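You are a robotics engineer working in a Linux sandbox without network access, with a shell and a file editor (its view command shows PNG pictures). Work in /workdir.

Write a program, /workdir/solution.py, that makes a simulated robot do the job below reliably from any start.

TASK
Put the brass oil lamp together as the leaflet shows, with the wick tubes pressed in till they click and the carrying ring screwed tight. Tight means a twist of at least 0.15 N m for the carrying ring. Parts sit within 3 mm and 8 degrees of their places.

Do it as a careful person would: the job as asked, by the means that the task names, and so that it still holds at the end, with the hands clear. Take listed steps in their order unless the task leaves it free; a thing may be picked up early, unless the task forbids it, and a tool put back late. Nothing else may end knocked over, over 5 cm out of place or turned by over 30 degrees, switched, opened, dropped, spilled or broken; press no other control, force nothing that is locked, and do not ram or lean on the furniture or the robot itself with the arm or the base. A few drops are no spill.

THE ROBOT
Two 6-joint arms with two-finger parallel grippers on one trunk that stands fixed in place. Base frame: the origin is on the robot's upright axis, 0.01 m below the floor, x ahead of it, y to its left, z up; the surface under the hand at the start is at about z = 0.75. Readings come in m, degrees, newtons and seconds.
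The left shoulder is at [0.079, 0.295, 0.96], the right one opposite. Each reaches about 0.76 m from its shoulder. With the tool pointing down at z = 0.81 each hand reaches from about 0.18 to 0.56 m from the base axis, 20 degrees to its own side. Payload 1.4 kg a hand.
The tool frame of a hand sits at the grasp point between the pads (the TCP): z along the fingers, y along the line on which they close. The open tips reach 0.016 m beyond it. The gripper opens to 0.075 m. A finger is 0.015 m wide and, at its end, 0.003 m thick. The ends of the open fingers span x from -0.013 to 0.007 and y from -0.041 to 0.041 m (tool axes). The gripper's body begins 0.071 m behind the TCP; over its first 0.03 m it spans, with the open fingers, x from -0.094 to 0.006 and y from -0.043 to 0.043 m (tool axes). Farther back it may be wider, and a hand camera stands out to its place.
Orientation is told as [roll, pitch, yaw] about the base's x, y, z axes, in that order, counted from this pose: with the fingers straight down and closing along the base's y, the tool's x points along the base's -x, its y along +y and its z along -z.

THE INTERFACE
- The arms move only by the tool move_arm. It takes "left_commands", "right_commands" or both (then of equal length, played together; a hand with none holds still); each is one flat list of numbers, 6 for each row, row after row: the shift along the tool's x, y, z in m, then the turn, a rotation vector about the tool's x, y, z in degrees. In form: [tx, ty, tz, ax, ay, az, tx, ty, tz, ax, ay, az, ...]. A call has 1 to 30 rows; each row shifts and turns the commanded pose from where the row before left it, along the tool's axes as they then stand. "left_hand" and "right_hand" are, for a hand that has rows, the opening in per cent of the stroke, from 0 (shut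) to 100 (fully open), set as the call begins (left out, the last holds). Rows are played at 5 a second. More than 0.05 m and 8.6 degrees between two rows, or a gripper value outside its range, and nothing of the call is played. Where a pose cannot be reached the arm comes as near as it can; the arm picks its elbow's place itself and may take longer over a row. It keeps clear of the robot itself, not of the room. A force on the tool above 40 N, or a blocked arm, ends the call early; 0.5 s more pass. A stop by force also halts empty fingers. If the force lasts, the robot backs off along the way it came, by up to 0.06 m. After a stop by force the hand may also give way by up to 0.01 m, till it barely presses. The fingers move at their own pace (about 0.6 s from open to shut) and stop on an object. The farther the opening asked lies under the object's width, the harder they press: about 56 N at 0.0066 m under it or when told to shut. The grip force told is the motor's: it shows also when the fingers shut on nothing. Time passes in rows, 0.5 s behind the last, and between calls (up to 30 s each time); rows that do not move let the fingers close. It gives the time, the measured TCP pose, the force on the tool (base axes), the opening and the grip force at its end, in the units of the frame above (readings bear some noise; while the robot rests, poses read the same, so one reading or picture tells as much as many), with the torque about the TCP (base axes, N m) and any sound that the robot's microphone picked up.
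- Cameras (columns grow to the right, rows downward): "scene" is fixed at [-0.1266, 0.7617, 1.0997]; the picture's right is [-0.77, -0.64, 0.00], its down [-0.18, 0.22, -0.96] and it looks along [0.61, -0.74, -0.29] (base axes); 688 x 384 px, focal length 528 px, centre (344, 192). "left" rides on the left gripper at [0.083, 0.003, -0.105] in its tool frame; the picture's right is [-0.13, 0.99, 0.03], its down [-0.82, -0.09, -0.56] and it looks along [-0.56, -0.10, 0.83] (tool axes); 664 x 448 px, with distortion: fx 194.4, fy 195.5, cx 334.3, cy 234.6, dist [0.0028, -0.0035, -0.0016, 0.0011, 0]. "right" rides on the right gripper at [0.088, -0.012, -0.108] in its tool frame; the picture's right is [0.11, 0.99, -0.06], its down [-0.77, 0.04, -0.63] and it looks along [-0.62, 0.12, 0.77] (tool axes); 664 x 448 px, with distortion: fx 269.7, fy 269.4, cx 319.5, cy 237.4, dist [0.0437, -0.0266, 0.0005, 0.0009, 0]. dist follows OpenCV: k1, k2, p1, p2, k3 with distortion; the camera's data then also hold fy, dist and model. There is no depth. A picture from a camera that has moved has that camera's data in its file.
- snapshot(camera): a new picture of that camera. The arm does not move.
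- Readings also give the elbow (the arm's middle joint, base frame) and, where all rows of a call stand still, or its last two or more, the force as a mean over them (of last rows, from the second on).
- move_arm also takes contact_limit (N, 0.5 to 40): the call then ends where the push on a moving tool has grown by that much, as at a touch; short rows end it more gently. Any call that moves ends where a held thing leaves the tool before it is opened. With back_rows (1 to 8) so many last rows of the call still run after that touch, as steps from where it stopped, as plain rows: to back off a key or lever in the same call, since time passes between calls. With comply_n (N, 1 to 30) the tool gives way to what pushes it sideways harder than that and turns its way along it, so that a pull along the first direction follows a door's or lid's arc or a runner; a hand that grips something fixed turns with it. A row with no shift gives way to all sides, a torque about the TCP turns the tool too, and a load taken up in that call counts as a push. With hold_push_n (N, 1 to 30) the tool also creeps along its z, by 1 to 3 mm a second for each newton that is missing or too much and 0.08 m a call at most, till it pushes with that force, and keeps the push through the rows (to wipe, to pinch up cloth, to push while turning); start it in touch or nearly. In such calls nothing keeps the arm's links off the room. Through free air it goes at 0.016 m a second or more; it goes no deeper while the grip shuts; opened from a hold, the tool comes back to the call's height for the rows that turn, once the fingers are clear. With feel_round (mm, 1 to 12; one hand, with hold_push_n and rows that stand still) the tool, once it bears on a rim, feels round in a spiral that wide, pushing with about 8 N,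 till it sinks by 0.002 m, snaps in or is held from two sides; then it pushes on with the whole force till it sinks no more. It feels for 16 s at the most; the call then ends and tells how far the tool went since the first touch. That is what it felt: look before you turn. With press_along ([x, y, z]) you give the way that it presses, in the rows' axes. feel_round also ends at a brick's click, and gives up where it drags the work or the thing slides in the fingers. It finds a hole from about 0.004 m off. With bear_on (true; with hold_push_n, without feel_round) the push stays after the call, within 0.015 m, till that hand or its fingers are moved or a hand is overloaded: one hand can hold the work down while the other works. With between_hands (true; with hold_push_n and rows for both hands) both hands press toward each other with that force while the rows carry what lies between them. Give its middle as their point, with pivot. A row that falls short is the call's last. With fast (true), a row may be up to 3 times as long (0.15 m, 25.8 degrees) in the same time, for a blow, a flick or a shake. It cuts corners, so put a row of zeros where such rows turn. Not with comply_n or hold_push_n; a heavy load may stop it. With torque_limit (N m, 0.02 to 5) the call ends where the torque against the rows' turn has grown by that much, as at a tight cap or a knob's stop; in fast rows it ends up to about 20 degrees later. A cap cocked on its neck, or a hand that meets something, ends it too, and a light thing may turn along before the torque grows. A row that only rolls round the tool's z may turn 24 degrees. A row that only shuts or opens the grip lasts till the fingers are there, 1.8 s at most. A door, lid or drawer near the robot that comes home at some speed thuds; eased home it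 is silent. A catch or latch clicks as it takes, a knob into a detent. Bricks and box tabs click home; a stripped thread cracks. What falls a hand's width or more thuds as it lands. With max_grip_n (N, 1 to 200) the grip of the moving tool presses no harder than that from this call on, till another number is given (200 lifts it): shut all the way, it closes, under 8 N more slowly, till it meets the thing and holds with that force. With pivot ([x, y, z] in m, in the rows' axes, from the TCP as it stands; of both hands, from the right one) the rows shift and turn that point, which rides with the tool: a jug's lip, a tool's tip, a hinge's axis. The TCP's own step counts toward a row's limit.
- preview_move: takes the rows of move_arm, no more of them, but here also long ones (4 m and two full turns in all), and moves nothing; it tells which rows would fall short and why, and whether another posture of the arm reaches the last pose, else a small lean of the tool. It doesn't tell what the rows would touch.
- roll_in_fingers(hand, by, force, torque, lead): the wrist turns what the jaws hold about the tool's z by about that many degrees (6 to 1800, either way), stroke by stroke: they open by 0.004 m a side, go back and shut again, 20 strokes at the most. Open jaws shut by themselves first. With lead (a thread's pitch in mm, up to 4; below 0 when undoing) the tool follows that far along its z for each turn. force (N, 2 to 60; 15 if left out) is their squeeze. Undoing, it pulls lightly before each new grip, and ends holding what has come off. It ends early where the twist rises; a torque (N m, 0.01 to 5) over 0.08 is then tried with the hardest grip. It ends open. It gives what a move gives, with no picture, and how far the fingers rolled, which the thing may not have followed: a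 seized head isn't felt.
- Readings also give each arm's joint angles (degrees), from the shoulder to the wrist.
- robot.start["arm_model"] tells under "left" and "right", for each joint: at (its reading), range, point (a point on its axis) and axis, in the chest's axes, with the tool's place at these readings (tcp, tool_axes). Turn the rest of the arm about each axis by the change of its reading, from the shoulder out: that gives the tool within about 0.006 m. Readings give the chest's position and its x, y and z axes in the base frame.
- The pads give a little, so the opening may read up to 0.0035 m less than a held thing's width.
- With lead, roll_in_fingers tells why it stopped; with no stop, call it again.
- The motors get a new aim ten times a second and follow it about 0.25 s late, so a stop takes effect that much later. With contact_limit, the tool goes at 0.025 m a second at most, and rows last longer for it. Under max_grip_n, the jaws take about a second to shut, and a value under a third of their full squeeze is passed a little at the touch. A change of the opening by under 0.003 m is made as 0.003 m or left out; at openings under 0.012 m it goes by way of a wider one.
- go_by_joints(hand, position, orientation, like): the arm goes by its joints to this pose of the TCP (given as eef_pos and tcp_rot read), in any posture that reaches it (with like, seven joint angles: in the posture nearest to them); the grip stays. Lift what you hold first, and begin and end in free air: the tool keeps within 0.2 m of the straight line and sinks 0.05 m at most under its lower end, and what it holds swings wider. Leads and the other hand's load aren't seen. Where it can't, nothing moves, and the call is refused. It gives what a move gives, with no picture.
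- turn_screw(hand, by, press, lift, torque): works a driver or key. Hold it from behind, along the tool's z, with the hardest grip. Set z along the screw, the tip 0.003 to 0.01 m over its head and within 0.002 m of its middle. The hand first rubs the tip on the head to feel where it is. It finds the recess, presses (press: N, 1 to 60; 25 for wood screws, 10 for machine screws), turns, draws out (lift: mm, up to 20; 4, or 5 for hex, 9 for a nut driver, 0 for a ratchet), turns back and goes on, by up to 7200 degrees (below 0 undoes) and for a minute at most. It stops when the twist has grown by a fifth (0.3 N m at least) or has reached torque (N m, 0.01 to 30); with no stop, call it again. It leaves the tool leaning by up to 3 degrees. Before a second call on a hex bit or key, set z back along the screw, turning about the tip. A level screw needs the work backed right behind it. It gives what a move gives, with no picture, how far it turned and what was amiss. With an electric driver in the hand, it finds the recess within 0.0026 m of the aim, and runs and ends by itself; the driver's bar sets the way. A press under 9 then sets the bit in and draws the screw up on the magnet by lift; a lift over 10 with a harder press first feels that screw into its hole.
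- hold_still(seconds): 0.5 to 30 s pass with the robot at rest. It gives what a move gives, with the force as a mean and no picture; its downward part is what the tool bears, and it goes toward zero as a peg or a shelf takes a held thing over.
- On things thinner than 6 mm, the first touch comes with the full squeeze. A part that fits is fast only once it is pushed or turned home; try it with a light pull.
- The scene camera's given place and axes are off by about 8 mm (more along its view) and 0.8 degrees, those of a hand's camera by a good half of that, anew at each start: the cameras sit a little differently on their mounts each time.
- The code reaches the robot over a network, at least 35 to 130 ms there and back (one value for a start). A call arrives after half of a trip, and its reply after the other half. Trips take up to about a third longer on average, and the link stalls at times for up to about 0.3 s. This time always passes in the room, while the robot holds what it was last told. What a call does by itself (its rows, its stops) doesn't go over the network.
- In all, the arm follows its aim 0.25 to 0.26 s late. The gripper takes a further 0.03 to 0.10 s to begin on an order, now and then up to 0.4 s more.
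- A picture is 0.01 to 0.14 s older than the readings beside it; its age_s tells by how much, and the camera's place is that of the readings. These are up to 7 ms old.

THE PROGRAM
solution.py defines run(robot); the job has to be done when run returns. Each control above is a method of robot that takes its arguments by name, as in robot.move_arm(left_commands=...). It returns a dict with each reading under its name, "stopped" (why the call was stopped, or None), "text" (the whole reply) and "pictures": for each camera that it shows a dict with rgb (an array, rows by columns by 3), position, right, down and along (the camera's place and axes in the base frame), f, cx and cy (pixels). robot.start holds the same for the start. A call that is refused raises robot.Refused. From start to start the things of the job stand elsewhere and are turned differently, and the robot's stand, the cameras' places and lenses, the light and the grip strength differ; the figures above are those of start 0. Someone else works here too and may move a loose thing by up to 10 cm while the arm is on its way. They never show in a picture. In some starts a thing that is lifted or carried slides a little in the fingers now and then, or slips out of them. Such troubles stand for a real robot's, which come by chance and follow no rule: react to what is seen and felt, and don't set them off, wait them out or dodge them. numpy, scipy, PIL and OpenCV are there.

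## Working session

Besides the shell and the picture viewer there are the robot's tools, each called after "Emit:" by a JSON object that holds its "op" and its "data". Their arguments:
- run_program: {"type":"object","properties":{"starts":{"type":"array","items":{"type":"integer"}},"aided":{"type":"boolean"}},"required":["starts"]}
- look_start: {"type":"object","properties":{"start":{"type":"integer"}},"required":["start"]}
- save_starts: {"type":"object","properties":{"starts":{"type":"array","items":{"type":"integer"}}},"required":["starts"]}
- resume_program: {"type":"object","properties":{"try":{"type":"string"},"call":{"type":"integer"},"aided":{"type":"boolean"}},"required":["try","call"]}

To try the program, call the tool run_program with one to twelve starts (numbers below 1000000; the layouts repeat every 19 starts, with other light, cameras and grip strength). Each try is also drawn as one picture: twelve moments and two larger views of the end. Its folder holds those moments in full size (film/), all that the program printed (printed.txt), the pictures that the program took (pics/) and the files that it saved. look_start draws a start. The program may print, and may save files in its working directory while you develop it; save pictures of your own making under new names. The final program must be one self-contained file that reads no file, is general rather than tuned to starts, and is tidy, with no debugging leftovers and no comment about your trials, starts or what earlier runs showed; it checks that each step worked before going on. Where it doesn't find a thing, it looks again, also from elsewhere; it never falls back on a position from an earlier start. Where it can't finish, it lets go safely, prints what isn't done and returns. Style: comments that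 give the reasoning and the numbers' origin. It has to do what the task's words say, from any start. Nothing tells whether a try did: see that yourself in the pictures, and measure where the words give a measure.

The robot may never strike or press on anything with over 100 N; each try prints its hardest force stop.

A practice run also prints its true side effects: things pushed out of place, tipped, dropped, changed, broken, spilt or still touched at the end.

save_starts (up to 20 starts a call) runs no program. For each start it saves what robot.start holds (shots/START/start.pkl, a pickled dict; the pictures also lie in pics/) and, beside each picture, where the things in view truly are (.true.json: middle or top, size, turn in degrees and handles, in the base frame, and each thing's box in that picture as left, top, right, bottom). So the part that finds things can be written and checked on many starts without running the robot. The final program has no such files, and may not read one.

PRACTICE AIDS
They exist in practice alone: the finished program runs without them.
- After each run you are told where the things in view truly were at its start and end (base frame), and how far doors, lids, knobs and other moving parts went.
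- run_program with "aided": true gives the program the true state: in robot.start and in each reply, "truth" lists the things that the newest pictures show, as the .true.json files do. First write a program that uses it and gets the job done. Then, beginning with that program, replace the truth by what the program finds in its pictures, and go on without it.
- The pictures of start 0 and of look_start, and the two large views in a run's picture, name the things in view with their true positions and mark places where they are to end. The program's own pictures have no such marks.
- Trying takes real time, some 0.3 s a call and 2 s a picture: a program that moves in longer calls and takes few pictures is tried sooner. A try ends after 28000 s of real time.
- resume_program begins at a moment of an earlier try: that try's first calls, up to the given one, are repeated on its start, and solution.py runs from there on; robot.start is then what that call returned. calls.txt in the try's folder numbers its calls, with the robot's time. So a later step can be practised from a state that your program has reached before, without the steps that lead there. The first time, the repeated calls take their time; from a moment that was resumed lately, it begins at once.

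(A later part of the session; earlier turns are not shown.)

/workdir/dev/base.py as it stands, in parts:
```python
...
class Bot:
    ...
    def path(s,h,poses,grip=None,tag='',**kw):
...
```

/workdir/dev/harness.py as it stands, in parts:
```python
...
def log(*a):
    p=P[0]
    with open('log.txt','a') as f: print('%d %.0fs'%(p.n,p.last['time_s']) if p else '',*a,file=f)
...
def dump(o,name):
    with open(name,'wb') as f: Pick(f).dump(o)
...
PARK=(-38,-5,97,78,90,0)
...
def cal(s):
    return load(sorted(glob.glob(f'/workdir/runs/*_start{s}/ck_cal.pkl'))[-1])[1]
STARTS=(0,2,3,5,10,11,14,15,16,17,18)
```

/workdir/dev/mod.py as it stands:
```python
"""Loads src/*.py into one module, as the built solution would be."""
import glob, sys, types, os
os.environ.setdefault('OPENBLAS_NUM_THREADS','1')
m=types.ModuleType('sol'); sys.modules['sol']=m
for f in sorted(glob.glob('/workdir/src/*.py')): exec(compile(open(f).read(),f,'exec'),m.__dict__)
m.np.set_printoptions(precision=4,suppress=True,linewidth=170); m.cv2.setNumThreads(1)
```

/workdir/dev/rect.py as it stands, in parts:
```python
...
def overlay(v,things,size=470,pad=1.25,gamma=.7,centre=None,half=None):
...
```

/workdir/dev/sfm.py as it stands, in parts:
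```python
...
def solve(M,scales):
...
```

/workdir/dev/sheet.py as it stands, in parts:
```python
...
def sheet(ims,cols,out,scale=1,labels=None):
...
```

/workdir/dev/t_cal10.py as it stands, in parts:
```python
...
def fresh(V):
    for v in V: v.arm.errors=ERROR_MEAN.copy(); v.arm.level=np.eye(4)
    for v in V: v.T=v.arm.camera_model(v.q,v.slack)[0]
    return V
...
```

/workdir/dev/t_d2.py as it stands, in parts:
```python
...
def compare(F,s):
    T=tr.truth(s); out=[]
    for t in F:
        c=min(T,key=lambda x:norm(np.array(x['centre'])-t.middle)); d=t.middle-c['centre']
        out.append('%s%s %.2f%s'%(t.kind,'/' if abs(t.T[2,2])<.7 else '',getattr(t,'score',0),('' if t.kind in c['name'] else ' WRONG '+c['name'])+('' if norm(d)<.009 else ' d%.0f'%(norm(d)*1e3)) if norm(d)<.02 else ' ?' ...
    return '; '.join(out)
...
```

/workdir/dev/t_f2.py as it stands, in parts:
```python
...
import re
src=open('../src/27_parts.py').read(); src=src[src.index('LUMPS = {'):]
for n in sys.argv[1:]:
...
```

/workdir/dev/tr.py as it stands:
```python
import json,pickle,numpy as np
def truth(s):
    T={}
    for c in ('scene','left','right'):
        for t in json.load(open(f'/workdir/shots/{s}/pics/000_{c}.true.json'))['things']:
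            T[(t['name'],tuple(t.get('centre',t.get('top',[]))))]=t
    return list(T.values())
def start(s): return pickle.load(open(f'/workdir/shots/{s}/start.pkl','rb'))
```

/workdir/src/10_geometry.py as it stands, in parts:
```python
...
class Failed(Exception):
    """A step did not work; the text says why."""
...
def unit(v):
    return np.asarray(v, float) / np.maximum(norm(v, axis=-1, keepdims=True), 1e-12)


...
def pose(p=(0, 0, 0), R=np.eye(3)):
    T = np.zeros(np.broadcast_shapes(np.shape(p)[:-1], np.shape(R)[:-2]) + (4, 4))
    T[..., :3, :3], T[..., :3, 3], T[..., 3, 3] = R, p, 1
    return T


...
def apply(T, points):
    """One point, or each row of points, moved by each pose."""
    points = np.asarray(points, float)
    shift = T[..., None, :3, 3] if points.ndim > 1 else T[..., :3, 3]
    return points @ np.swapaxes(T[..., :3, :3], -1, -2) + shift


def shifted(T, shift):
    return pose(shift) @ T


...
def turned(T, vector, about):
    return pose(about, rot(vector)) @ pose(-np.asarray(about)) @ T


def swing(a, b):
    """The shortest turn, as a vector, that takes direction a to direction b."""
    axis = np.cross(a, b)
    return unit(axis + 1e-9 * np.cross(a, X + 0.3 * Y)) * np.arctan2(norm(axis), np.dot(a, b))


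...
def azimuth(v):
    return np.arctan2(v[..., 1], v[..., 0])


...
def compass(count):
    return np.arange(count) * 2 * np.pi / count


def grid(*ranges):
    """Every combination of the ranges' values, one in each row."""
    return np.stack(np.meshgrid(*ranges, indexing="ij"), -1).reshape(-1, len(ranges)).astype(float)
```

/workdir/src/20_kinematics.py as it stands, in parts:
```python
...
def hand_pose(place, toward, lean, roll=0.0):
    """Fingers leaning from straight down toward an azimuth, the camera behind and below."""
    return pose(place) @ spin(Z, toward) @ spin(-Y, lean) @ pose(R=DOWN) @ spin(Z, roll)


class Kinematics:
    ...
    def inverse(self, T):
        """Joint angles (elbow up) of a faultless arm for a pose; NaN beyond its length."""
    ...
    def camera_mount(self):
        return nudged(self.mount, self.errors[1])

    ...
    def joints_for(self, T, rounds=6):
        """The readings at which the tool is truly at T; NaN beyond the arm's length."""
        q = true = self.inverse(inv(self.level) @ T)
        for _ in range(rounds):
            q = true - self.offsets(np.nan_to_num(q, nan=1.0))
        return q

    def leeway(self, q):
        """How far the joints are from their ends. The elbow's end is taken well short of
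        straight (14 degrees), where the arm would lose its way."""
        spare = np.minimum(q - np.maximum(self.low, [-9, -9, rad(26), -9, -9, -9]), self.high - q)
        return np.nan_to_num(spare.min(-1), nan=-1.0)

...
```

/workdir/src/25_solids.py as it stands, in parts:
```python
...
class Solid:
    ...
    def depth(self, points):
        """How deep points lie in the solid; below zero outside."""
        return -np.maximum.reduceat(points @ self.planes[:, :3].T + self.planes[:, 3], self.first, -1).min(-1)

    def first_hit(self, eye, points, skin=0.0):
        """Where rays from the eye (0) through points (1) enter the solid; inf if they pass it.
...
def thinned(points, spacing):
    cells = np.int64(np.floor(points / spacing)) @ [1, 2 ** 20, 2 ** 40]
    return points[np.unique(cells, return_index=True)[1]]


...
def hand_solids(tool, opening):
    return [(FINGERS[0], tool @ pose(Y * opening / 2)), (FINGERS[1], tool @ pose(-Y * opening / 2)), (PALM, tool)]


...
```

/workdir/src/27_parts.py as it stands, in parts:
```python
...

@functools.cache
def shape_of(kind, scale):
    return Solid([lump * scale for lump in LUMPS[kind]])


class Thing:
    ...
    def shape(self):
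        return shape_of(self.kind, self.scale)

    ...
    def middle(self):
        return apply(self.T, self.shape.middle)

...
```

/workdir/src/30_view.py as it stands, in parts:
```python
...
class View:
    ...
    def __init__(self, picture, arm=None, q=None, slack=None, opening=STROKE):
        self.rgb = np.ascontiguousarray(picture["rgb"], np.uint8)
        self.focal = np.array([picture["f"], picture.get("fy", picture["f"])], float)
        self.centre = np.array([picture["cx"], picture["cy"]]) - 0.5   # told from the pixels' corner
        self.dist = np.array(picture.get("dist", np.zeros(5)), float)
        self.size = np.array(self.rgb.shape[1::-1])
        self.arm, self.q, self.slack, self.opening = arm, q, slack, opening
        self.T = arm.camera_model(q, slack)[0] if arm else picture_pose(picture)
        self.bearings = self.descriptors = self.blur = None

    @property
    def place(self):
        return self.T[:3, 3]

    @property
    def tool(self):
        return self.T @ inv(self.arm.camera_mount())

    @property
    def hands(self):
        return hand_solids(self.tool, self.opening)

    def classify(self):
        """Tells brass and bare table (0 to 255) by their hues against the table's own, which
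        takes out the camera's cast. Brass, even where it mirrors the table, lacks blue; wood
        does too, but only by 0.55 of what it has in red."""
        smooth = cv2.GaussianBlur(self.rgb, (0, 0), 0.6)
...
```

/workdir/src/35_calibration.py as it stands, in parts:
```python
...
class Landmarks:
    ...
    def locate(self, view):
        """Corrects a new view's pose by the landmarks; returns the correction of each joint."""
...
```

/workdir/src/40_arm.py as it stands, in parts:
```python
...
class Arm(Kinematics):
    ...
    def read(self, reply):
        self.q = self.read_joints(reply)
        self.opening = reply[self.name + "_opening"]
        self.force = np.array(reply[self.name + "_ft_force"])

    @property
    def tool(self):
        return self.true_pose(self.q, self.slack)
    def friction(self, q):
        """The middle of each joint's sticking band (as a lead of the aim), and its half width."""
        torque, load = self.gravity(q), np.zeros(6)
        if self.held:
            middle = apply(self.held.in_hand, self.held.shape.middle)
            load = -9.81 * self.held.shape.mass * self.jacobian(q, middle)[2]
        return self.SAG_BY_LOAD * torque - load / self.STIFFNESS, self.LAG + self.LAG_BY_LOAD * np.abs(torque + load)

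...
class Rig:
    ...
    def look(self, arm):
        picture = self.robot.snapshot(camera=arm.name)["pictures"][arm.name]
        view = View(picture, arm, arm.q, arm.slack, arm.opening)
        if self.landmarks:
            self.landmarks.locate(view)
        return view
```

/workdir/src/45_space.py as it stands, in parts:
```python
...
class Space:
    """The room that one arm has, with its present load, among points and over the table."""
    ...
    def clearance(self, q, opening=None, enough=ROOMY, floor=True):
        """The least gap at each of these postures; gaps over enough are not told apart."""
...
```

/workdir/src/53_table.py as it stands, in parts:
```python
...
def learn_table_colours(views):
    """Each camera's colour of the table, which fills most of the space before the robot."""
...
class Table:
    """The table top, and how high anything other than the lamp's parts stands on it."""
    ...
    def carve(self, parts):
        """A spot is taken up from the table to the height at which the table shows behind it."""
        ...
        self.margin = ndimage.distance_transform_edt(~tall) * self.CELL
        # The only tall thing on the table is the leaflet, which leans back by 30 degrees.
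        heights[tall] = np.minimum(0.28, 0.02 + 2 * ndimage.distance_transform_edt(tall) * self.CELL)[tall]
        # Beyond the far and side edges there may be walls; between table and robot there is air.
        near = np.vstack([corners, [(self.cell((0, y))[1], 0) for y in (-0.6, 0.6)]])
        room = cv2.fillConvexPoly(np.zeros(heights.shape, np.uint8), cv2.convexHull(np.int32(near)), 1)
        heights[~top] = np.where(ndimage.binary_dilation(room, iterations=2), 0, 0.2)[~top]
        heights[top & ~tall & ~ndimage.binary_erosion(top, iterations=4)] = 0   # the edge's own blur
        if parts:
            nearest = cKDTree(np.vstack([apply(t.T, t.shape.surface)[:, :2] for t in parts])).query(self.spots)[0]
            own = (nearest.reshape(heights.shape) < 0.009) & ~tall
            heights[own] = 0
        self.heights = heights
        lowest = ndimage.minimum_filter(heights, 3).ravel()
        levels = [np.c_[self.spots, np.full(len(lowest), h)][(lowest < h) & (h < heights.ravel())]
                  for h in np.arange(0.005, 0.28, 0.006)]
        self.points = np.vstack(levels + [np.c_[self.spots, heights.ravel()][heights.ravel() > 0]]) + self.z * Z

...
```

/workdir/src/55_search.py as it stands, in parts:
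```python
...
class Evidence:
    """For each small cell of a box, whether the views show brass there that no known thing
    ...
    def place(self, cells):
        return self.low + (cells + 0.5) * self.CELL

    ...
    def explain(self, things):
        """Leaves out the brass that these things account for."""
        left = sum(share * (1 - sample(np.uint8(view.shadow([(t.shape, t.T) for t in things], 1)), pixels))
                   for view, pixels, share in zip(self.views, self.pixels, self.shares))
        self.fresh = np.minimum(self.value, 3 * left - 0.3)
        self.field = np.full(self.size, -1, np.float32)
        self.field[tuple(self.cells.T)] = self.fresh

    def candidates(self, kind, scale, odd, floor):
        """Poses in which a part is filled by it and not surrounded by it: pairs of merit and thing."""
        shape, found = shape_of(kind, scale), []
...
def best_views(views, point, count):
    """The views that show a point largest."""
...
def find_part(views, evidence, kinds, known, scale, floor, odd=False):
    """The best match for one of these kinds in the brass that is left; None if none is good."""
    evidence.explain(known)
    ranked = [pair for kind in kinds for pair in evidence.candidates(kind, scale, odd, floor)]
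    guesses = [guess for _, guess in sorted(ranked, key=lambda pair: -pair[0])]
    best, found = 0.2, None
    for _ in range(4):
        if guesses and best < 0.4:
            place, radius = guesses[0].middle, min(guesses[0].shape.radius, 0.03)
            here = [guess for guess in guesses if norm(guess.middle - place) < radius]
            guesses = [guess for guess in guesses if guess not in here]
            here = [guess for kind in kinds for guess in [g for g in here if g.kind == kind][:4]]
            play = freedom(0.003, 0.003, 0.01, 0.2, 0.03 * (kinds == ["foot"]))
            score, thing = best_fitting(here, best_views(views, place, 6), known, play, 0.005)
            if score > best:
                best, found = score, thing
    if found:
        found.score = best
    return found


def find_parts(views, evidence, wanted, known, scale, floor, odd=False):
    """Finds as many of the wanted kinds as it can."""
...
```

```bash
cd /workdir && python - <<'E'
p='src/30_view.py'; s=open(p).read()
s=s.replace('''        self.bearings = self.descriptors = self.blur = None
''','''        self.bearings = self.descriptors = self.blur = None
        self.other_hand = []
''')
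s=s.replace('''        return hand_solids(self.tool, self.opening)
''','''        return hand_solids(self.tool, self.opening) + getattr(self, "other_hand", [])
''')
open(p,'w').write(s)
p='src/40_arm.py'; s=open(p).read()
s=s.replace('''        self.force = np.array(reply[self.name + "_ft_force"])
''','''        self.force = np.array(reply[self.name + "_ft_force"])
        if self.held:
            self.held.T = self.tool @ self.held.in_hand
''')
s=s.replace('self.held.shape.mass','MASS[self.held.kind]')
s=s.replace('''        if self.landmarks:
            self.landmarks.locate(view)
''','''        if self.landmarks:
            other = self.other(arm)
            view.other_hand = hand_solids(other.tool, other.opening) + [(CAMERA, other.tool)]
            self.landmarks.locate(view)
            view.classify()
''')
open(p,'w').write(s)
p='src/27_parts.py'; s=open(p).read()
s=s.replace('''

@functools.cache
def shape_of''','''MASS = {"foot": .4, "baluster": .1, "dish": .08, "ball": .04, "font": .2, "lid": .04, "tube": .01, "cap": .01,
        "arm": .06, "shield": .03, "ring": .03}


@functools.cache
def shape_of''')
s+='''
    @property
    def surface(self):
        return apply(self.T, self.shape.surface)

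    @property
    def lowest(self):
        return apply(self.T, self.shape.corners)[:, 2].min()
'''
open(p,'w').write(s)
p='src/53_table.py'; s=open(p).read()
a=s.index('        if parts:'); b=s.index('        self.heights = heights')
s=s[:a]+'''        # Wide, flat holders come out too high. None is over 50 mm, nor beside a part much over its base.
        heights[~tall] = np.minimum(heights, 0.05)[~tall]
        for part in parts:
            gap = cKDTree(part.surface[:, :2]).query(self.spots, distance_upper_bound=0.05)[0].reshape(tall.shape)
            if part.lowest > self.z + 0.005:
                heights[(gap < 0.05) & ~tall & (heights > 0.022)] = 0.022
            heights[(gap < 0.009) & ~tall] = 0
'''+s[b:]
open(p,'w').write(s)
E
cat > src/60_bench.py <<'E'
# ------------------------------------------------------------------- bench

# Postures (degrees) that turn every joint widely while the camera sweeps the table from high up.
SURVEY = rad([(-22, -21, 106, 81, 73, 3), (-26, 35, 51, 65, 64, -72), (-11, 33, 54, 78, 95, -74),
              (29, 38, 51, 84, 123, -62), (41, 30, 50, 78, 89, -57), (15, 19, 84, 76, 124, -80),
              (-8, -9, 122, 14, 113, -93), (27, 7, 97, 62, 133, -46), (59, -1, 116, 23, 136, -60),
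              (65, -25, 110, 81, 123, 52), (33, 31, 57, 71, 72, 88), (48, 19, 74, 83, 124, 92),
              (9, -3, 110, 24, 62, 96), (-2, -8, 119, 45, 48, 79), (-34, 21, 76, 83, 55, 37)])
SIGHT = unit([-0.36, 0, 0.93])   # in tool axes: the middle of what the fingers leave free of the picture


def strain(arm, q):
    """How much postures are to be avoided: near a joint's end, a straight elbow or a leaning back."""
    q = np.nan_to_num(q)
    spare = np.stack([arm.leeway(q) - 0.2, q[..., 2] - rad(50), q[..., 1] + rad(25)], -1)
    return (np.minimum(spare, 0) ** 2).sum(-1) / 0.2 ** 2


class Bench:
    """What is known of the table and the parts on it, and the looking that keeps it true."""

    def __init__(self, rig):
        self.rig, self.arms = rig, rig.arms
        self.parts, self.lamp = [], []

    def take_stock(self, views):
        learn_table_colours(views)
        self.table = table = Table(views)
        low, high = np.c_[[table.XS[[0, -1]], table.YS[[0, -1]], table.z + np.array([-0.008, 0.09])]].T
        self.parts = find_parts(views, Evidence(views, low, high, table.holds), PARTS, [], 0.98, table.z)
        self.level(views)
        table.carve(self.parts)

    def level(self, views):
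        """Tilts the frame so that the parts that rest on the table are equally high."""
        bases = np.array([[*part.middle[:2], part.lowest] for part in self.parts if part.kind not in ("shield", "ring")])
        centre, weight = np.median(bases, 0), np.ones(len(bases))
        A, heights = np.c_[(bases - centre)[:, :2], weight], bases[:, 2] - centre[2]
        for width in (4, 3, 2, 1, 1):
            plane = np.linalg.solve(A.T * weight @ A + np.diag([0.01, 0.01, 0]), A.T * weight @ heights)
            weight = 1 / (1 + ((A @ plane - heights) / (width * MM)) ** 2) ** 2
        log('level', deg(plane[:2]), ((A @ plane - heights) / MM).round(1))
        level = turned(np.eye(4), swing(unit(np.r_[-plane[:2], 1]), Z), centre)
        for arm in self.arms:
            arm.level = level
        for view in views:
            view.T = level @ view.T
        for part in self.parts:
            part.T = shifted(part.T, apply(level, part.T[:3, 3]) - part.T[:3, 3])
        self.rig.landmarks.points = apply(level, self.rig.landmarks.points)
        self.table.z = centre[2] + plane[2]

    def part(self, kind):
        return next(part for part in self.parts if part.kind == kind)

    def space(self, arm, without=(), loaded=True):
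        plate = grid(np.arange(0.05, 0.16, 0.01), np.arange(-0.45, 0.45, 0.01), np.arange(0.78, 0.87, 0.01))
        points = [self.table.points, plate] + [p.surface for p in self.parts if p is not arm.held and p not in without]
        load = thinned(apply(arm.held.in_hand, arm.held.shape.surface), 0.008) if arm.held and loaded else None
        return Space(arm, np.vstack(points), self.table.z, load)

    def travel(self, arm, q, opening=None):
        if not self.space(arm).travel(q, opening):
            raise Failed(f"no free way for the {arm.name} arm")

    def park(self, arm):
        if norm(arm.q - PARK) > 0.1:
            self.travel(arm, PARK)

    def viewpoints(self, arm, point, distance, views, hiders=()):
        """Postures from which to look at a point: first those that add most to the other views."""
        toward, lean, roll, far = grid(compass(18), rad([-15, 0, 15, 30, 45, 60]), rad([-50, 0, 50]), (1, 1.2, 1.5)).T
        eye = arm.camera_mount()[:3, 3]
        T = hand_pose(point, toward, lean, roll) @ pose(-eye - np.outer(far * distance, SIGHT))
        T = T[arm.leeway(arm.inverse(T)) > -0.1]
        q, eyes = arm.joints_for(T, 3), apply(T, eye)

        def knowledge(places):
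            rays = (places - point) / distance
            square = (rays ** 2).sum(-1)[..., None, None]
            return (np.eye(3) - rays[..., None] * rays[..., None, :] / square) / square
        known = sum((knowledge(view.place) for view in views), 0.03 * np.eye(3))
        cost = strain(arm, q) + 0.8 * norm((q - arm.q) * JOINT_COST, axis=1) - np.log(np.linalg.det(known + knowledge(eyes)))
        for solid, U in hiders:
            cost += 3 * (solid.first_hit(apply(inv(U), point), apply(inv(U), eyes), 2 * MM) < 1)
        order = np.argsort(cost)
        return q[order[arm.leeway(q[order]) > 0.05]]

    def face(self, arm, point, distance, views, hiders=()):
        """Brings a camera to the best viewpoint that it can get to; tells whether there was one."""
        space = self.space(arm)
        for batch in np.array_split(self.viewpoints(arm, point, distance, views, hiders), 12):
            free = batch[space.clearance(batch, STROKE) > 0.012] if len(batch) else []
            if any(space.travel(q, STROKE) for q in free[:3]):
                return True
        return False

    def close_ups(self, arm, thing, count, distance=None):
        views = []
        hiders = [(part.shape, part.T) for part in self.parts if part is not thing]
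        self.park(self.rig.other(arm))
        for _ in range(count):
            if self.face(arm, thing.middle, distance or 0.155 + 1.3 * thing.shape.radius, views, hiders):
                views.append(self.rig.look(arm))
        return views
E
cat > src/65_grips.py <<'E'
# ------------------------------------------------------------------- grips

# For each part: the height (mm) at which it is gripped, its width there, how far beyond the TCP
# that spot lies, the least, best and greatest lean of the fingers from its axis, and the squeeze (N).
GRIPS = {
    "foot": (80, 7.7, 0, (62, 66, 80), 56),
    "baluster": (43, 25.6, 8, (30, 60, 64), 25),
    "dish": (15, 21.6, 11, (20, 48, 52), 25),
    "ball": (11, 28.6, 10, (10, 44, 48), 25),
    "font": (22, 56, 8, (10, 35, 50), 40),
    "tube": (15.5, 15.5, 11, (62, 70, 110), 40),
    "cap": (9, 15.5, 11, (0, 25, 110), 15),
    "lid": (17, 17.6, 11, (0, 30, 50), 25),
    "arm": (36, 19.6, 8, (0, 30, 50), 40),
    "ring": (35, 6.4, 2, (0, 0, 0), 25),
    "shield": (50, 2.2, 2, (-15, 20, 50), 25),
}


class Grip:
    """One way for one arm to take a part and to put it into one of its equally good places."""

    def __init__(self, arm, in_hand, opening, turn, cost):
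        self.arm, self.in_hand, self.opening, self.turn, self.cost = arm, in_hand, opening, turn, cost


def grips_on(thing):
    """Poses of the tool in a part's frame, and how far each is from the best lean."""
    height, _, depth, (least, best, most), _ = GRIPS[thing.kind]
    flat = thing.kind in ("arm", "ring", "shield")
    around = compass(2 if flat else 24)
    if not flat and abs(thing.T[2, 2]) < 0.9:   # lying: the fingers close level
        around = azimuth(thing.T[2, :3]) + compass(2)
    toward, lean = grid(around, rad(np.linspace(least, most, 1 + (most - least) // 4))).T
    return hand_pose(Z * height * MM * thing.scale, toward, lean) @ pose(-Z * depth * MM), np.abs(lean - rad(best))


def comfort(space, tools, opening, back):
    """The cost of bringing the tool to each pose from so far back along it; inf if it cannot be."""
    arm, cost = space.arm, np.full(len(tools), np.inf)
    T = tools[:, None] @ pose(-np.outer([0, back / 2, back], Z))
    good = np.flatnonzero(arm.leeway(arm.inverse(T)).min(1) > -0.1)
    q = arm.joints_for(T[good], 3)
    within = arm.leeway(q).min(1) > 0.04
    good, q = good[within], q[within]
    for k in range(0, len(good), 100):
        gaps = space.clearance(q[k:k + 100], opening, 0.008)
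        tight = ((0.008 - gaps) / 0.006).mean(1) + np.where(gaps.min(1) < MM, np.inf, 0)
        cost[good[k:k + 100]] = tight + strain(arm, q[k:k + 100]).max(1) + 0.5 * np.cos(q[k:k + 100, 0, 4]) ** 2
    return cost
E
cat > dev/t_b1.py <<'E'
from rect import *; import tr
for s in [int(a) for a in sys.argv[1:]] or STARTS:
    rig=cal(s); t=time.time()
    for a in rig.arms: a.level=np.eye(4)
    b=Bench(rig); b.take_stock(rig.landmarks.views)
    d=os.path.dirname(sorted(glob.glob(f'/workdir/runs/*_start{s}/ck_cal.pkl'))[-1]); dump((71,b),d+'/ck_stock.pkl')
    h=b.table.heights; im=np.dstack([np.uint8(np.clip(h/.06,0,1)*255)]*3); im=cv2.resize(im,None,fx=2,fy=2,interpolation=0)
    im[cv2.resize(np.uint8(b.table.margin==0),None,fx=2,fy=2,interpolation=0)>0,0]=90
    for p in b.parts:
        c=np.int32((p.surface[:,:2]-(.1,-.85))/.0025); im[c[:,0],c[:,1]]=(0,0,255) if p.kind=='foot' else (0,200,255)
    for x in (.3,.4,.5): im[int((x-.1)/.0025),::4]=(0,255,0)
    im[::4,340]=(0,255,0)
    im=np.ascontiguousarray(im[:290,100:580][::-1,::-1]); cv2.putText(im,str(s),(5,20),0,.7,(255,0,255),2); cv2.imwrite(f'/workdir/tmp/map{s:02d}.png',im)
E
sed -i '/^SURVEY=/d; /^PARK=/d' dev/harness.py; cd dev; rm -f log.txt ../tmp/*.png; (python t_b1.py 0 14 2 10 11 & python t_b1.py 3 5 15 16 17 18; wait); grep level log.txt; cat sheet.py
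```

```text
 level [-0.1305 -0.3057] [ -0.8  -0.8   0.5   0.2  -2.6  -0.4  -0.3   0.4 -15.8   1.2   0.5  -0.6   1.7   3.   -0.1]
 level [-0.6355  0.0857] [-1.  -0.8 -0.1  0.2  0.3 -0.2  0.7  2.1  0.2 -0.   0.1 -0.2 -2.6 -4.1  3.2]
 level [-0.6205 -0.0867] [-1.7 -3.3  0.3 -1.8 -0.3  0.7 -0.1 -0.9 -0.1  0.1 -0.2  0.4  0.2  0.4  1.9]
 level [0.0654 0.2783] [-1.3 -1.5  0.6  0.1  0.6 -0.6 -0.1  0.6  0.3  0.3 -0.3  0.   1.6 -1.4 -0.3]
 level [ 0.0465 -0.1626] [-0.7  0.4  0.5 -0.3  0.2 -0.7  1.9  0.6 -0.2  0.1  0.1 -0.4 -1.   0.2]
 level [-0.3206 -0.1421] [-1.8 -3.   1.1 -0.2 -0.7  0.1  0.2  0.3  0.2 -0.2 -0.2  0.4 -0.6  4.5  0.3]
 level [-0.4466 -0.0852] [-1.8 -2.8 -0.3  0.2 -1.3  0.1  0.   0.7  0.6  0.1  0.4 -0.3 -1.4  0.4 -0.1]
 level [-0.4519 -0.0525] [ -1.8  -1.9  -0.6   0.5  -0.1   0.3   0.6  -0.5  -0.6   1.2   2.8  -4.4   0.2   4.6 -22.9]
 level [-0.5961 -0.0824] [ -1.8  -3.   -0.3  -0.2  -0.2   0.4   0.1   0.2 -14.3   0.1   0.1  -0.2   1.4  -0.3   1.1]
 level [-0.2485  0.0842] [ -1.6  -2.   -0.4   0.6  -0.2   0.    0.1  -0.    0.8   0.4   0.5   0.   -0.8 -10.3]
 level [-0.5134 -0.0945] [-1.7 -4.4  0.5 -0.9 -0.2 -0.1  1.  -0.2 -0.2  2.3 -0.5  0.5 -4.2  2.2  1.6]
import cv2,sys,numpy as np
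def sheet(ims,cols,out,scale=1,labels=None):
    h=max(i.shape[0] for i in ims); w=max(i.shape[1] for i in ims)
    rows=(len(ims)+cols-1)//cols
    S=np.zeros((rows*h,cols*w,3),np.uint8)
    for k,i in enumerate(ims):
        S[k//cols*h:k//cols*h+i.shape[0],k%cols*w:k%cols*w+i.shape[1]]=i
    if scale!=1: S=cv2.resize(S,None,fx=scale,fy=scale,interpolation=cv2.INTER_CUBIC if scale>1 else cv2.INTER_AREA)
    if labels:
        for k,l in enumerate(labels):
            cv2.putText(S,str(l),(int(k%cols*w*scale)+3,int(k//cols*h*scale)+14),0,0.5,(0,0,255),2)
    cv2.imwrite(out,S)
```

```bash
cd /workdir/dev && python -c "
from sheet import *; import glob
sheet([cv2.imread(f) for f in sorted(glob.glob('../tmp/map*.png'))],3,'../tmp/s.png')"
```

```text
(no output)
```

View /workdir/tmp/s.png

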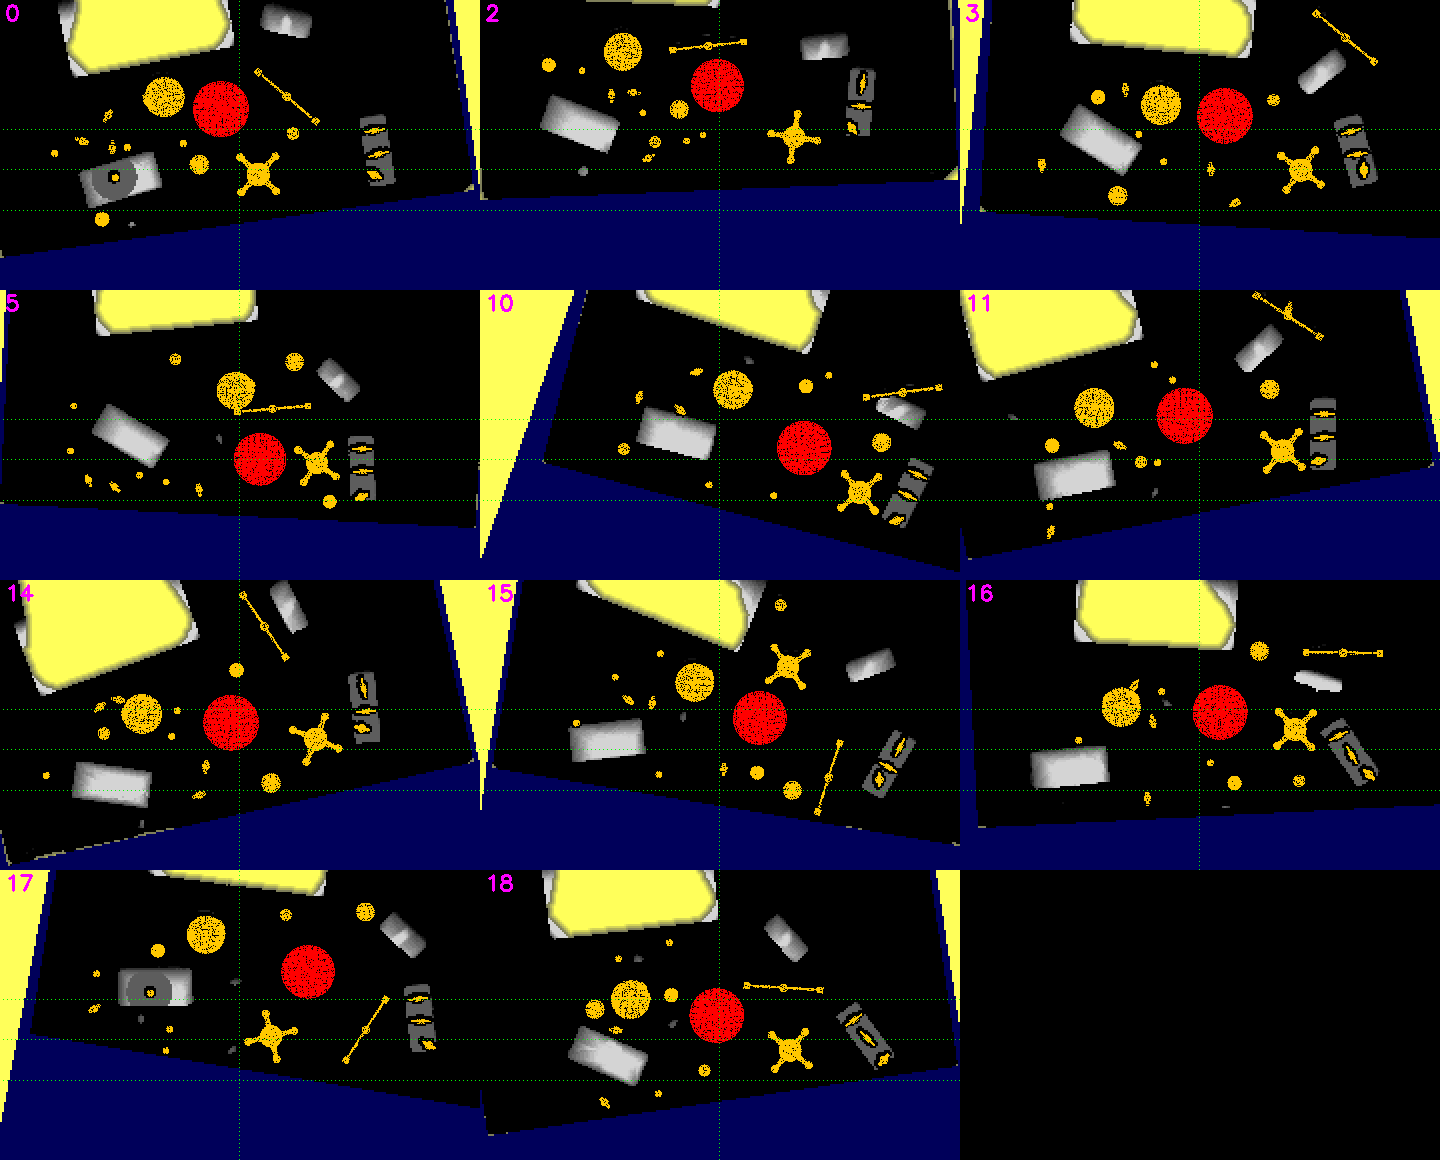

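Emit:
{"op": "save_starts", "data": {"starts": [34,53,30,33]}}

```text
shots/34: start.pkl, pics/000_scene.true.json, pics/000_right.true.json, pics/000_left.true.json
shots/53: start.pkl, pics/000_scene.true.json, pics/000_right.true.json, pics/000_left.true.json
shots/30: start.pkl, pics/000_scene.true.json, pics/000_right.true.json, pics/000_left.true.json
shots/33: start.pkl, pics/000_scene.true.json, pics/000_right.true.json, pics/000_left.true.json
```

```bash
cd /workdir/dev && ls ../shots | tr '\n' ' ' && python - <<'E'
import tr, numpy as np, os
for s in sorted(int(d) for d in os.listdir('../shots') if d.isdigit()):
    T=tr.truth(s); r=[(round(np.hypot(t['centre'][0]-.06,abs(t['centre'][1])-.295),3),t['name'].split()[-1]) for t in T if 'block' not in t['name'] and 'leaf' not in t['name']]
    r.sort(reverse=True); f=[t['centre'] for t in T if 'foot' in t['name']]
    print(s,s%19,f[:1],[(float(a),b) for a,b in r[:3]],[(float(a),b) for a,b in r[-1:]],[(t['name'].split()[-1],t.get('tilt')) for t in T if t.get('tilt',0)>5 and 'tube' not in t['name']])
E
```

```text
0 1 10 11 12 13 14 15 16 17 18 19 2 3 30 33 34 4 5 53 6 7 8 9 0 0 [[0.554, 0.048, 0.853]] [(0.557, 'arm'), (0.552, 'foot'), (0.536, 'dish')] [(0.206, 'cap')] []
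1 1 [[0.4, 0.023, 0.843]] [(0.64, 'tube'), (0.618, 'arm'), (0.596, 'lid')] [(0.272, 'tube')] []
2 2 [[0.612, 0.007, 0.829]] [(0.704, 'arm'), (0.64, 'dish'), (0.623, 'foot')] [(0.337, 'ball')] []
3 3 [[0.538, -0.064, 0.846]] [(0.677, 'arm'), (0.563, 'cap'), (0.554, 'tube')] [(0.293, 'lid')] [('cap', 55)]
4 4 [[0.465, -0.083, 0.843]] [(0.63, 'tube'), (0.623, 'cap'), (0.619, 'ball')] [(0.271, 'font')] []
5 5 [[0.406, -0.049, 0.842]] [(0.609, 'lid'), (0.609, 'ball'), (0.592, 'dish')] [(0.25, 'baluster')] []
6 6 [[0.446, 0.036, 0.845]] [(0.646, 'cap'), (0.63, 'lid'), (0.595, 'cap')] [(0.234, 'cap')] []
7 7 [[0.467, -0.085, 0.834]] [(0.595, 'dish'), (0.512, 'tube'), (0.463, 'cap')] [(0.279, 'baluster')] []
8 8 [[0.483, 0.059, 0.842]] [(0.644, 'arm'), (0.601, 'ball'), (0.58, 'lid')] [(0.285, 'cap')] []
9 9 [[0.535, -0.071, 0.848]] [(0.653, 'lid'), (0.621, 'baluster'), (0.541, 'tube')] [(0.293, 'cap')] []
10 10 [[0.433, -0.212, 0.831]] [(0.627, 'tube'), (0.594, 'cap'), (0.582, 'dish')] [(0.268, 'font')] []
11 11 [[0.514, 0.037, 0.845]] [(0.706, 'arm'), (0.532, 'lid'), (0.522, 'foot')] [(0.183, 'tube')] []
12 12 [[0.529, 0.039, 0.849]] [(0.696, 'arm'), (0.663, 'baluster'), (0.544, 'tube')] [(0.242, 'cap')] []
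13 13 [[0.534, -0.019, 0.835]] [(0.613, 'cap'), (0.595, 'baluster'), (0.582, 'dish')] [(0.298, 'cap')] []
14 14 [[0.466, 0.017, 0.84]] [(0.689, 'arm'), (0.61, 'baluster'), (0.496, 'shield')] [(0.157, 'tube')] [('cap', 90)]
15 15 [[0.482, -0.103, 0.846]] [(0.718, 'ball'), (0.602, 'cap'), (0.565, 'dish')] [(0.265, 'lid')] []
16 16 [[0.496, -0.051, 0.849]] [(0.608, 'lid'), (0.587, 'arm'), (0.527, 'cap')] [(0.268, 'ball')] [('cap', 90)]
17 17 [[0.574, -0.169, 0.844]] [(0.681, 'ball'), (0.664, 'lid'), (0.644, 'dish')] [(0.334, 'cap')] []
18 18 [[0.462, 0.01, 0.85]] [(0.605, 'cap'), (0.547, 'tube'), (0.545, 'cap')] [(0.249, 'cap')] [('cap', 59)]
19 0 [[0.554, 0.048, 0.853]] [(0.557, 'arm'), (0.552, 'foot'), (0.536, 'dish')] [(0.206, 'cap')] []
30 11 [[0.514, 0.037, 0.845]] [(0.706, 'arm'), (0.611, 'cap'), (0.589, 'cap')] [(0.183, 'tube')] []
33 14 [[0.466, 0.017, 0.84]] [(0.689, 'arm'), (0.61, 'baluster'), (0.496, 'shield')] [(0.157, 'tube')] [('cap', 90)]
34 15 [[0.482, -0.103, 0.846]] [(0.718, 'ball'), (0.602, 'cap'), (0.565, 'dish')] [(0.265, 'lid')] []
53 15 [[0.482, -0.103, 0.846]] [(0.718, 'ball'), (0.602, 'cap'), (0.565, 'dish')] [(0.265, 'lid')] []
```

```bash
cd /workdir && python - <<'E'
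p='src/55_search.py'; s=open(p).read()
s=s.replace('''        self.fresh = np.minimum(self.value, 3 * left - 0.3)
''','''        self.fresh = np.minimum(self.value, 3 * left - 0.3)
        for thing in things:
            local = apply(inv(thing.T), self.place(self.cells))
            near = np.flatnonzero(norm(local - thing.shape.middle, axis=1) < min(thing.shape.radius, 0.04))
            self.fresh[near[thing.shape.depth(local[near]) > (-MM if thing.kind != "dish" else 4 * MM)]] = -1
''')
s=s.replace('''            if score > best:
''','''            if score > best and not any(norm(thing.middle - other.middle) < 0.011 for other in known):
''')
open(p,'w').write(s)
E
cd dev; rm -f log.txt ../tmp/*.png; cat >> t_b1.py <<'E'
    from t_d2 import compare; print(s,compare(b.parts[9:],s))
E
(python t_b1.py 0 14 2 10 11 & python t_b1.py 3 5 15 16 17 18; wait);  python -c "
from sheet import *; import glob
sheet([cv2.imread(f) for f in sorted(glob.glob('../tmp/map*.png'))],3,'../tmp/s.png')"
```

```text
0 ball 0.32; cap 0.50; cap 0.61; cap 0.45 WRONG wick tube; tube/ 0.47; tube/ 0.46 ?; cap 0.37; tube/ 0.48 ?; tube/ 0.36
14 ball 0.40; cap 0.51; cap 0.50; tube/ 0.39 ?; cap 0.42; tube/ 0.39; tube/ 0.37 WRONG snuffer cap; cap/ 0.68 ?; tube/ 0.37
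2 ball 0.26 WRONG wick tube; cap 0.55; cap 0.55; cap 0.56; cap 0.51; tube/ 0.39; tube/ 0.36 ?; tube/ 0.34
10 ball 0.26; cap 0.51; tube/ 0.45; cap 0.50; cap 0.55; cap/ 0.62 ?; tube/ 0.29 ?; tube/ 0.25; tube/ 0.22 ?
11 ball 0.28; cap 0.38 ?; cap 0.35; cap 0.35; cap 0.32 ?; tube/ 0.22; tube/ 0.21; tube/ 0.20 WRONG shade arm d17; tube/ 0.33 ?
3 ball 0.45; cap 0.38; cap 0.45; tube/ 0.47; cap/ 0.34 ?; tube/ 0.34; cap 0.44 ?; tube/ 0.28; tube/ 0.46 ?
5 ball 0.57; tube/ 0.45; tube/ 0.44 ?; cap 0.67; tube/ 0.41; cap 0.56; cap 0.57; cap 0.61; tube/ 0.51 ?
15 ball 0.44; cap 0.44; cap 0.53; cap 0.49; tube/ 0.39; cap 0.43; tube/ 0.53 ?; tube/ 0.38; tube/ 0.36 ?
16 ball 0.30; cap 0.57; cap/ 0.47; cap 0.53; cap 0.43; tube/ 0.53 ?; tube/ 0.53 ?; tube/ 0.36; tube/ 0.34
17 ball 0.64; cap 0.62; cap 0.76; cap 0.59; cap 0.62; tube/ 0.48; tube/ 0.58 ?; tube/ 0.44 ?; tube/ 0.61 ?
18 ball 0.35; cap 0.50; tube/ 0.45 ?; cap 0.58; tube/ 0.43; cap 0.46; cap/ 0.55 ?; tube/ 0.45 ?; tube/ 0.44 ?
```

View /workdir/tmp/s.png

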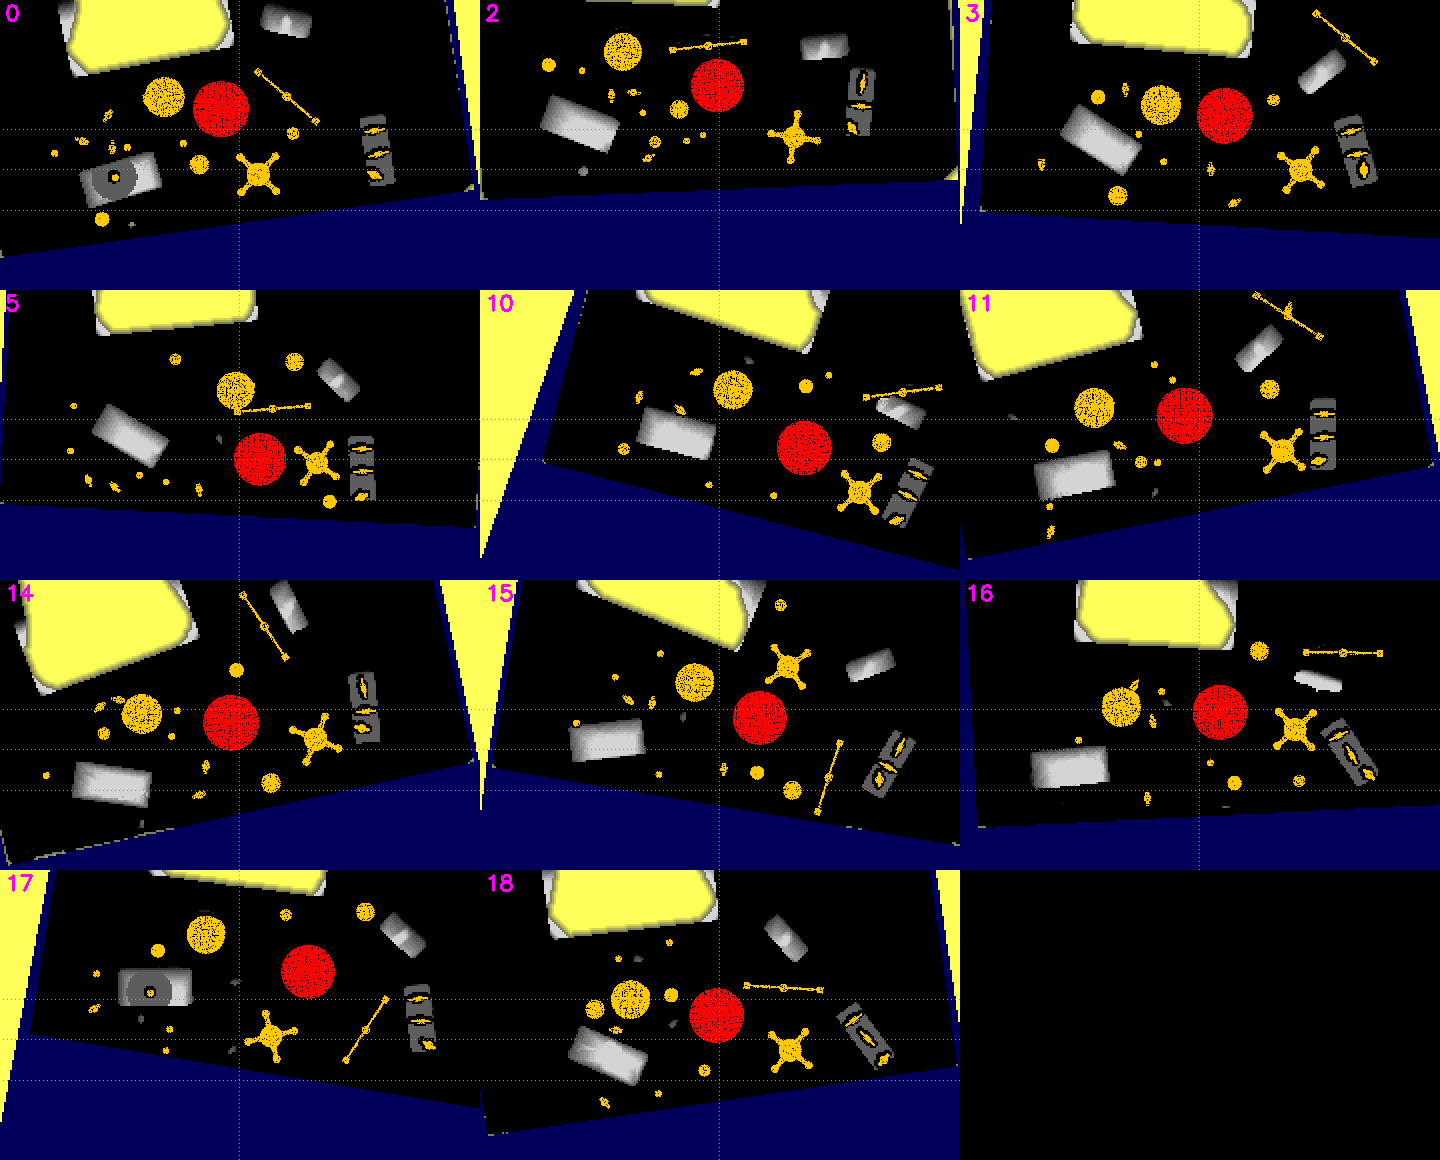

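```bash
cd /workdir/dev && cat >> harness.py <<'E'
def stock(s):
    return load(sorted(glob.glob(f'/workdir/runs/*_start{s}/ck_stock.pkl'))[-1])[1]
E
cat > /tmp/q.py <<'E'
import sys; sys.path.insert(0,'/workdir/dev')
from rect import *; import tr
ims=[]
for s in (17,18):
    b=stock(s); V=b.rig.landmarks.views
    for p in b.parts[-4:]:
        print(s,p.kind,round(p.score,2),p.middle)
        ims+= [overlay(v,[p],150,3) for v in best_views(V,p.middle,4)]
sheet(ims,8,'/workdir/tmp/s.png')
E
python /tmp/q.py
```

```text
17 tube 0.48 [0.4791 0.3632 0.7511]
17 tube 0.58 [0.6831 0.0468 0.7492]
17 tube 0.44 [0.6554 0.0469 0.7517]
17 tube 0.61 [0.6661 0.1237 0.751 ]
18 cap 0.46 [0.6028 0.2535 0.7608]
18 cap 0.55 [0.5202 0.185  0.7573]
18 tube 0.45 [0.4899 0.1869 0.754 ]
18 tube 0.44 [0.4951 0.2627 0.7543]
```

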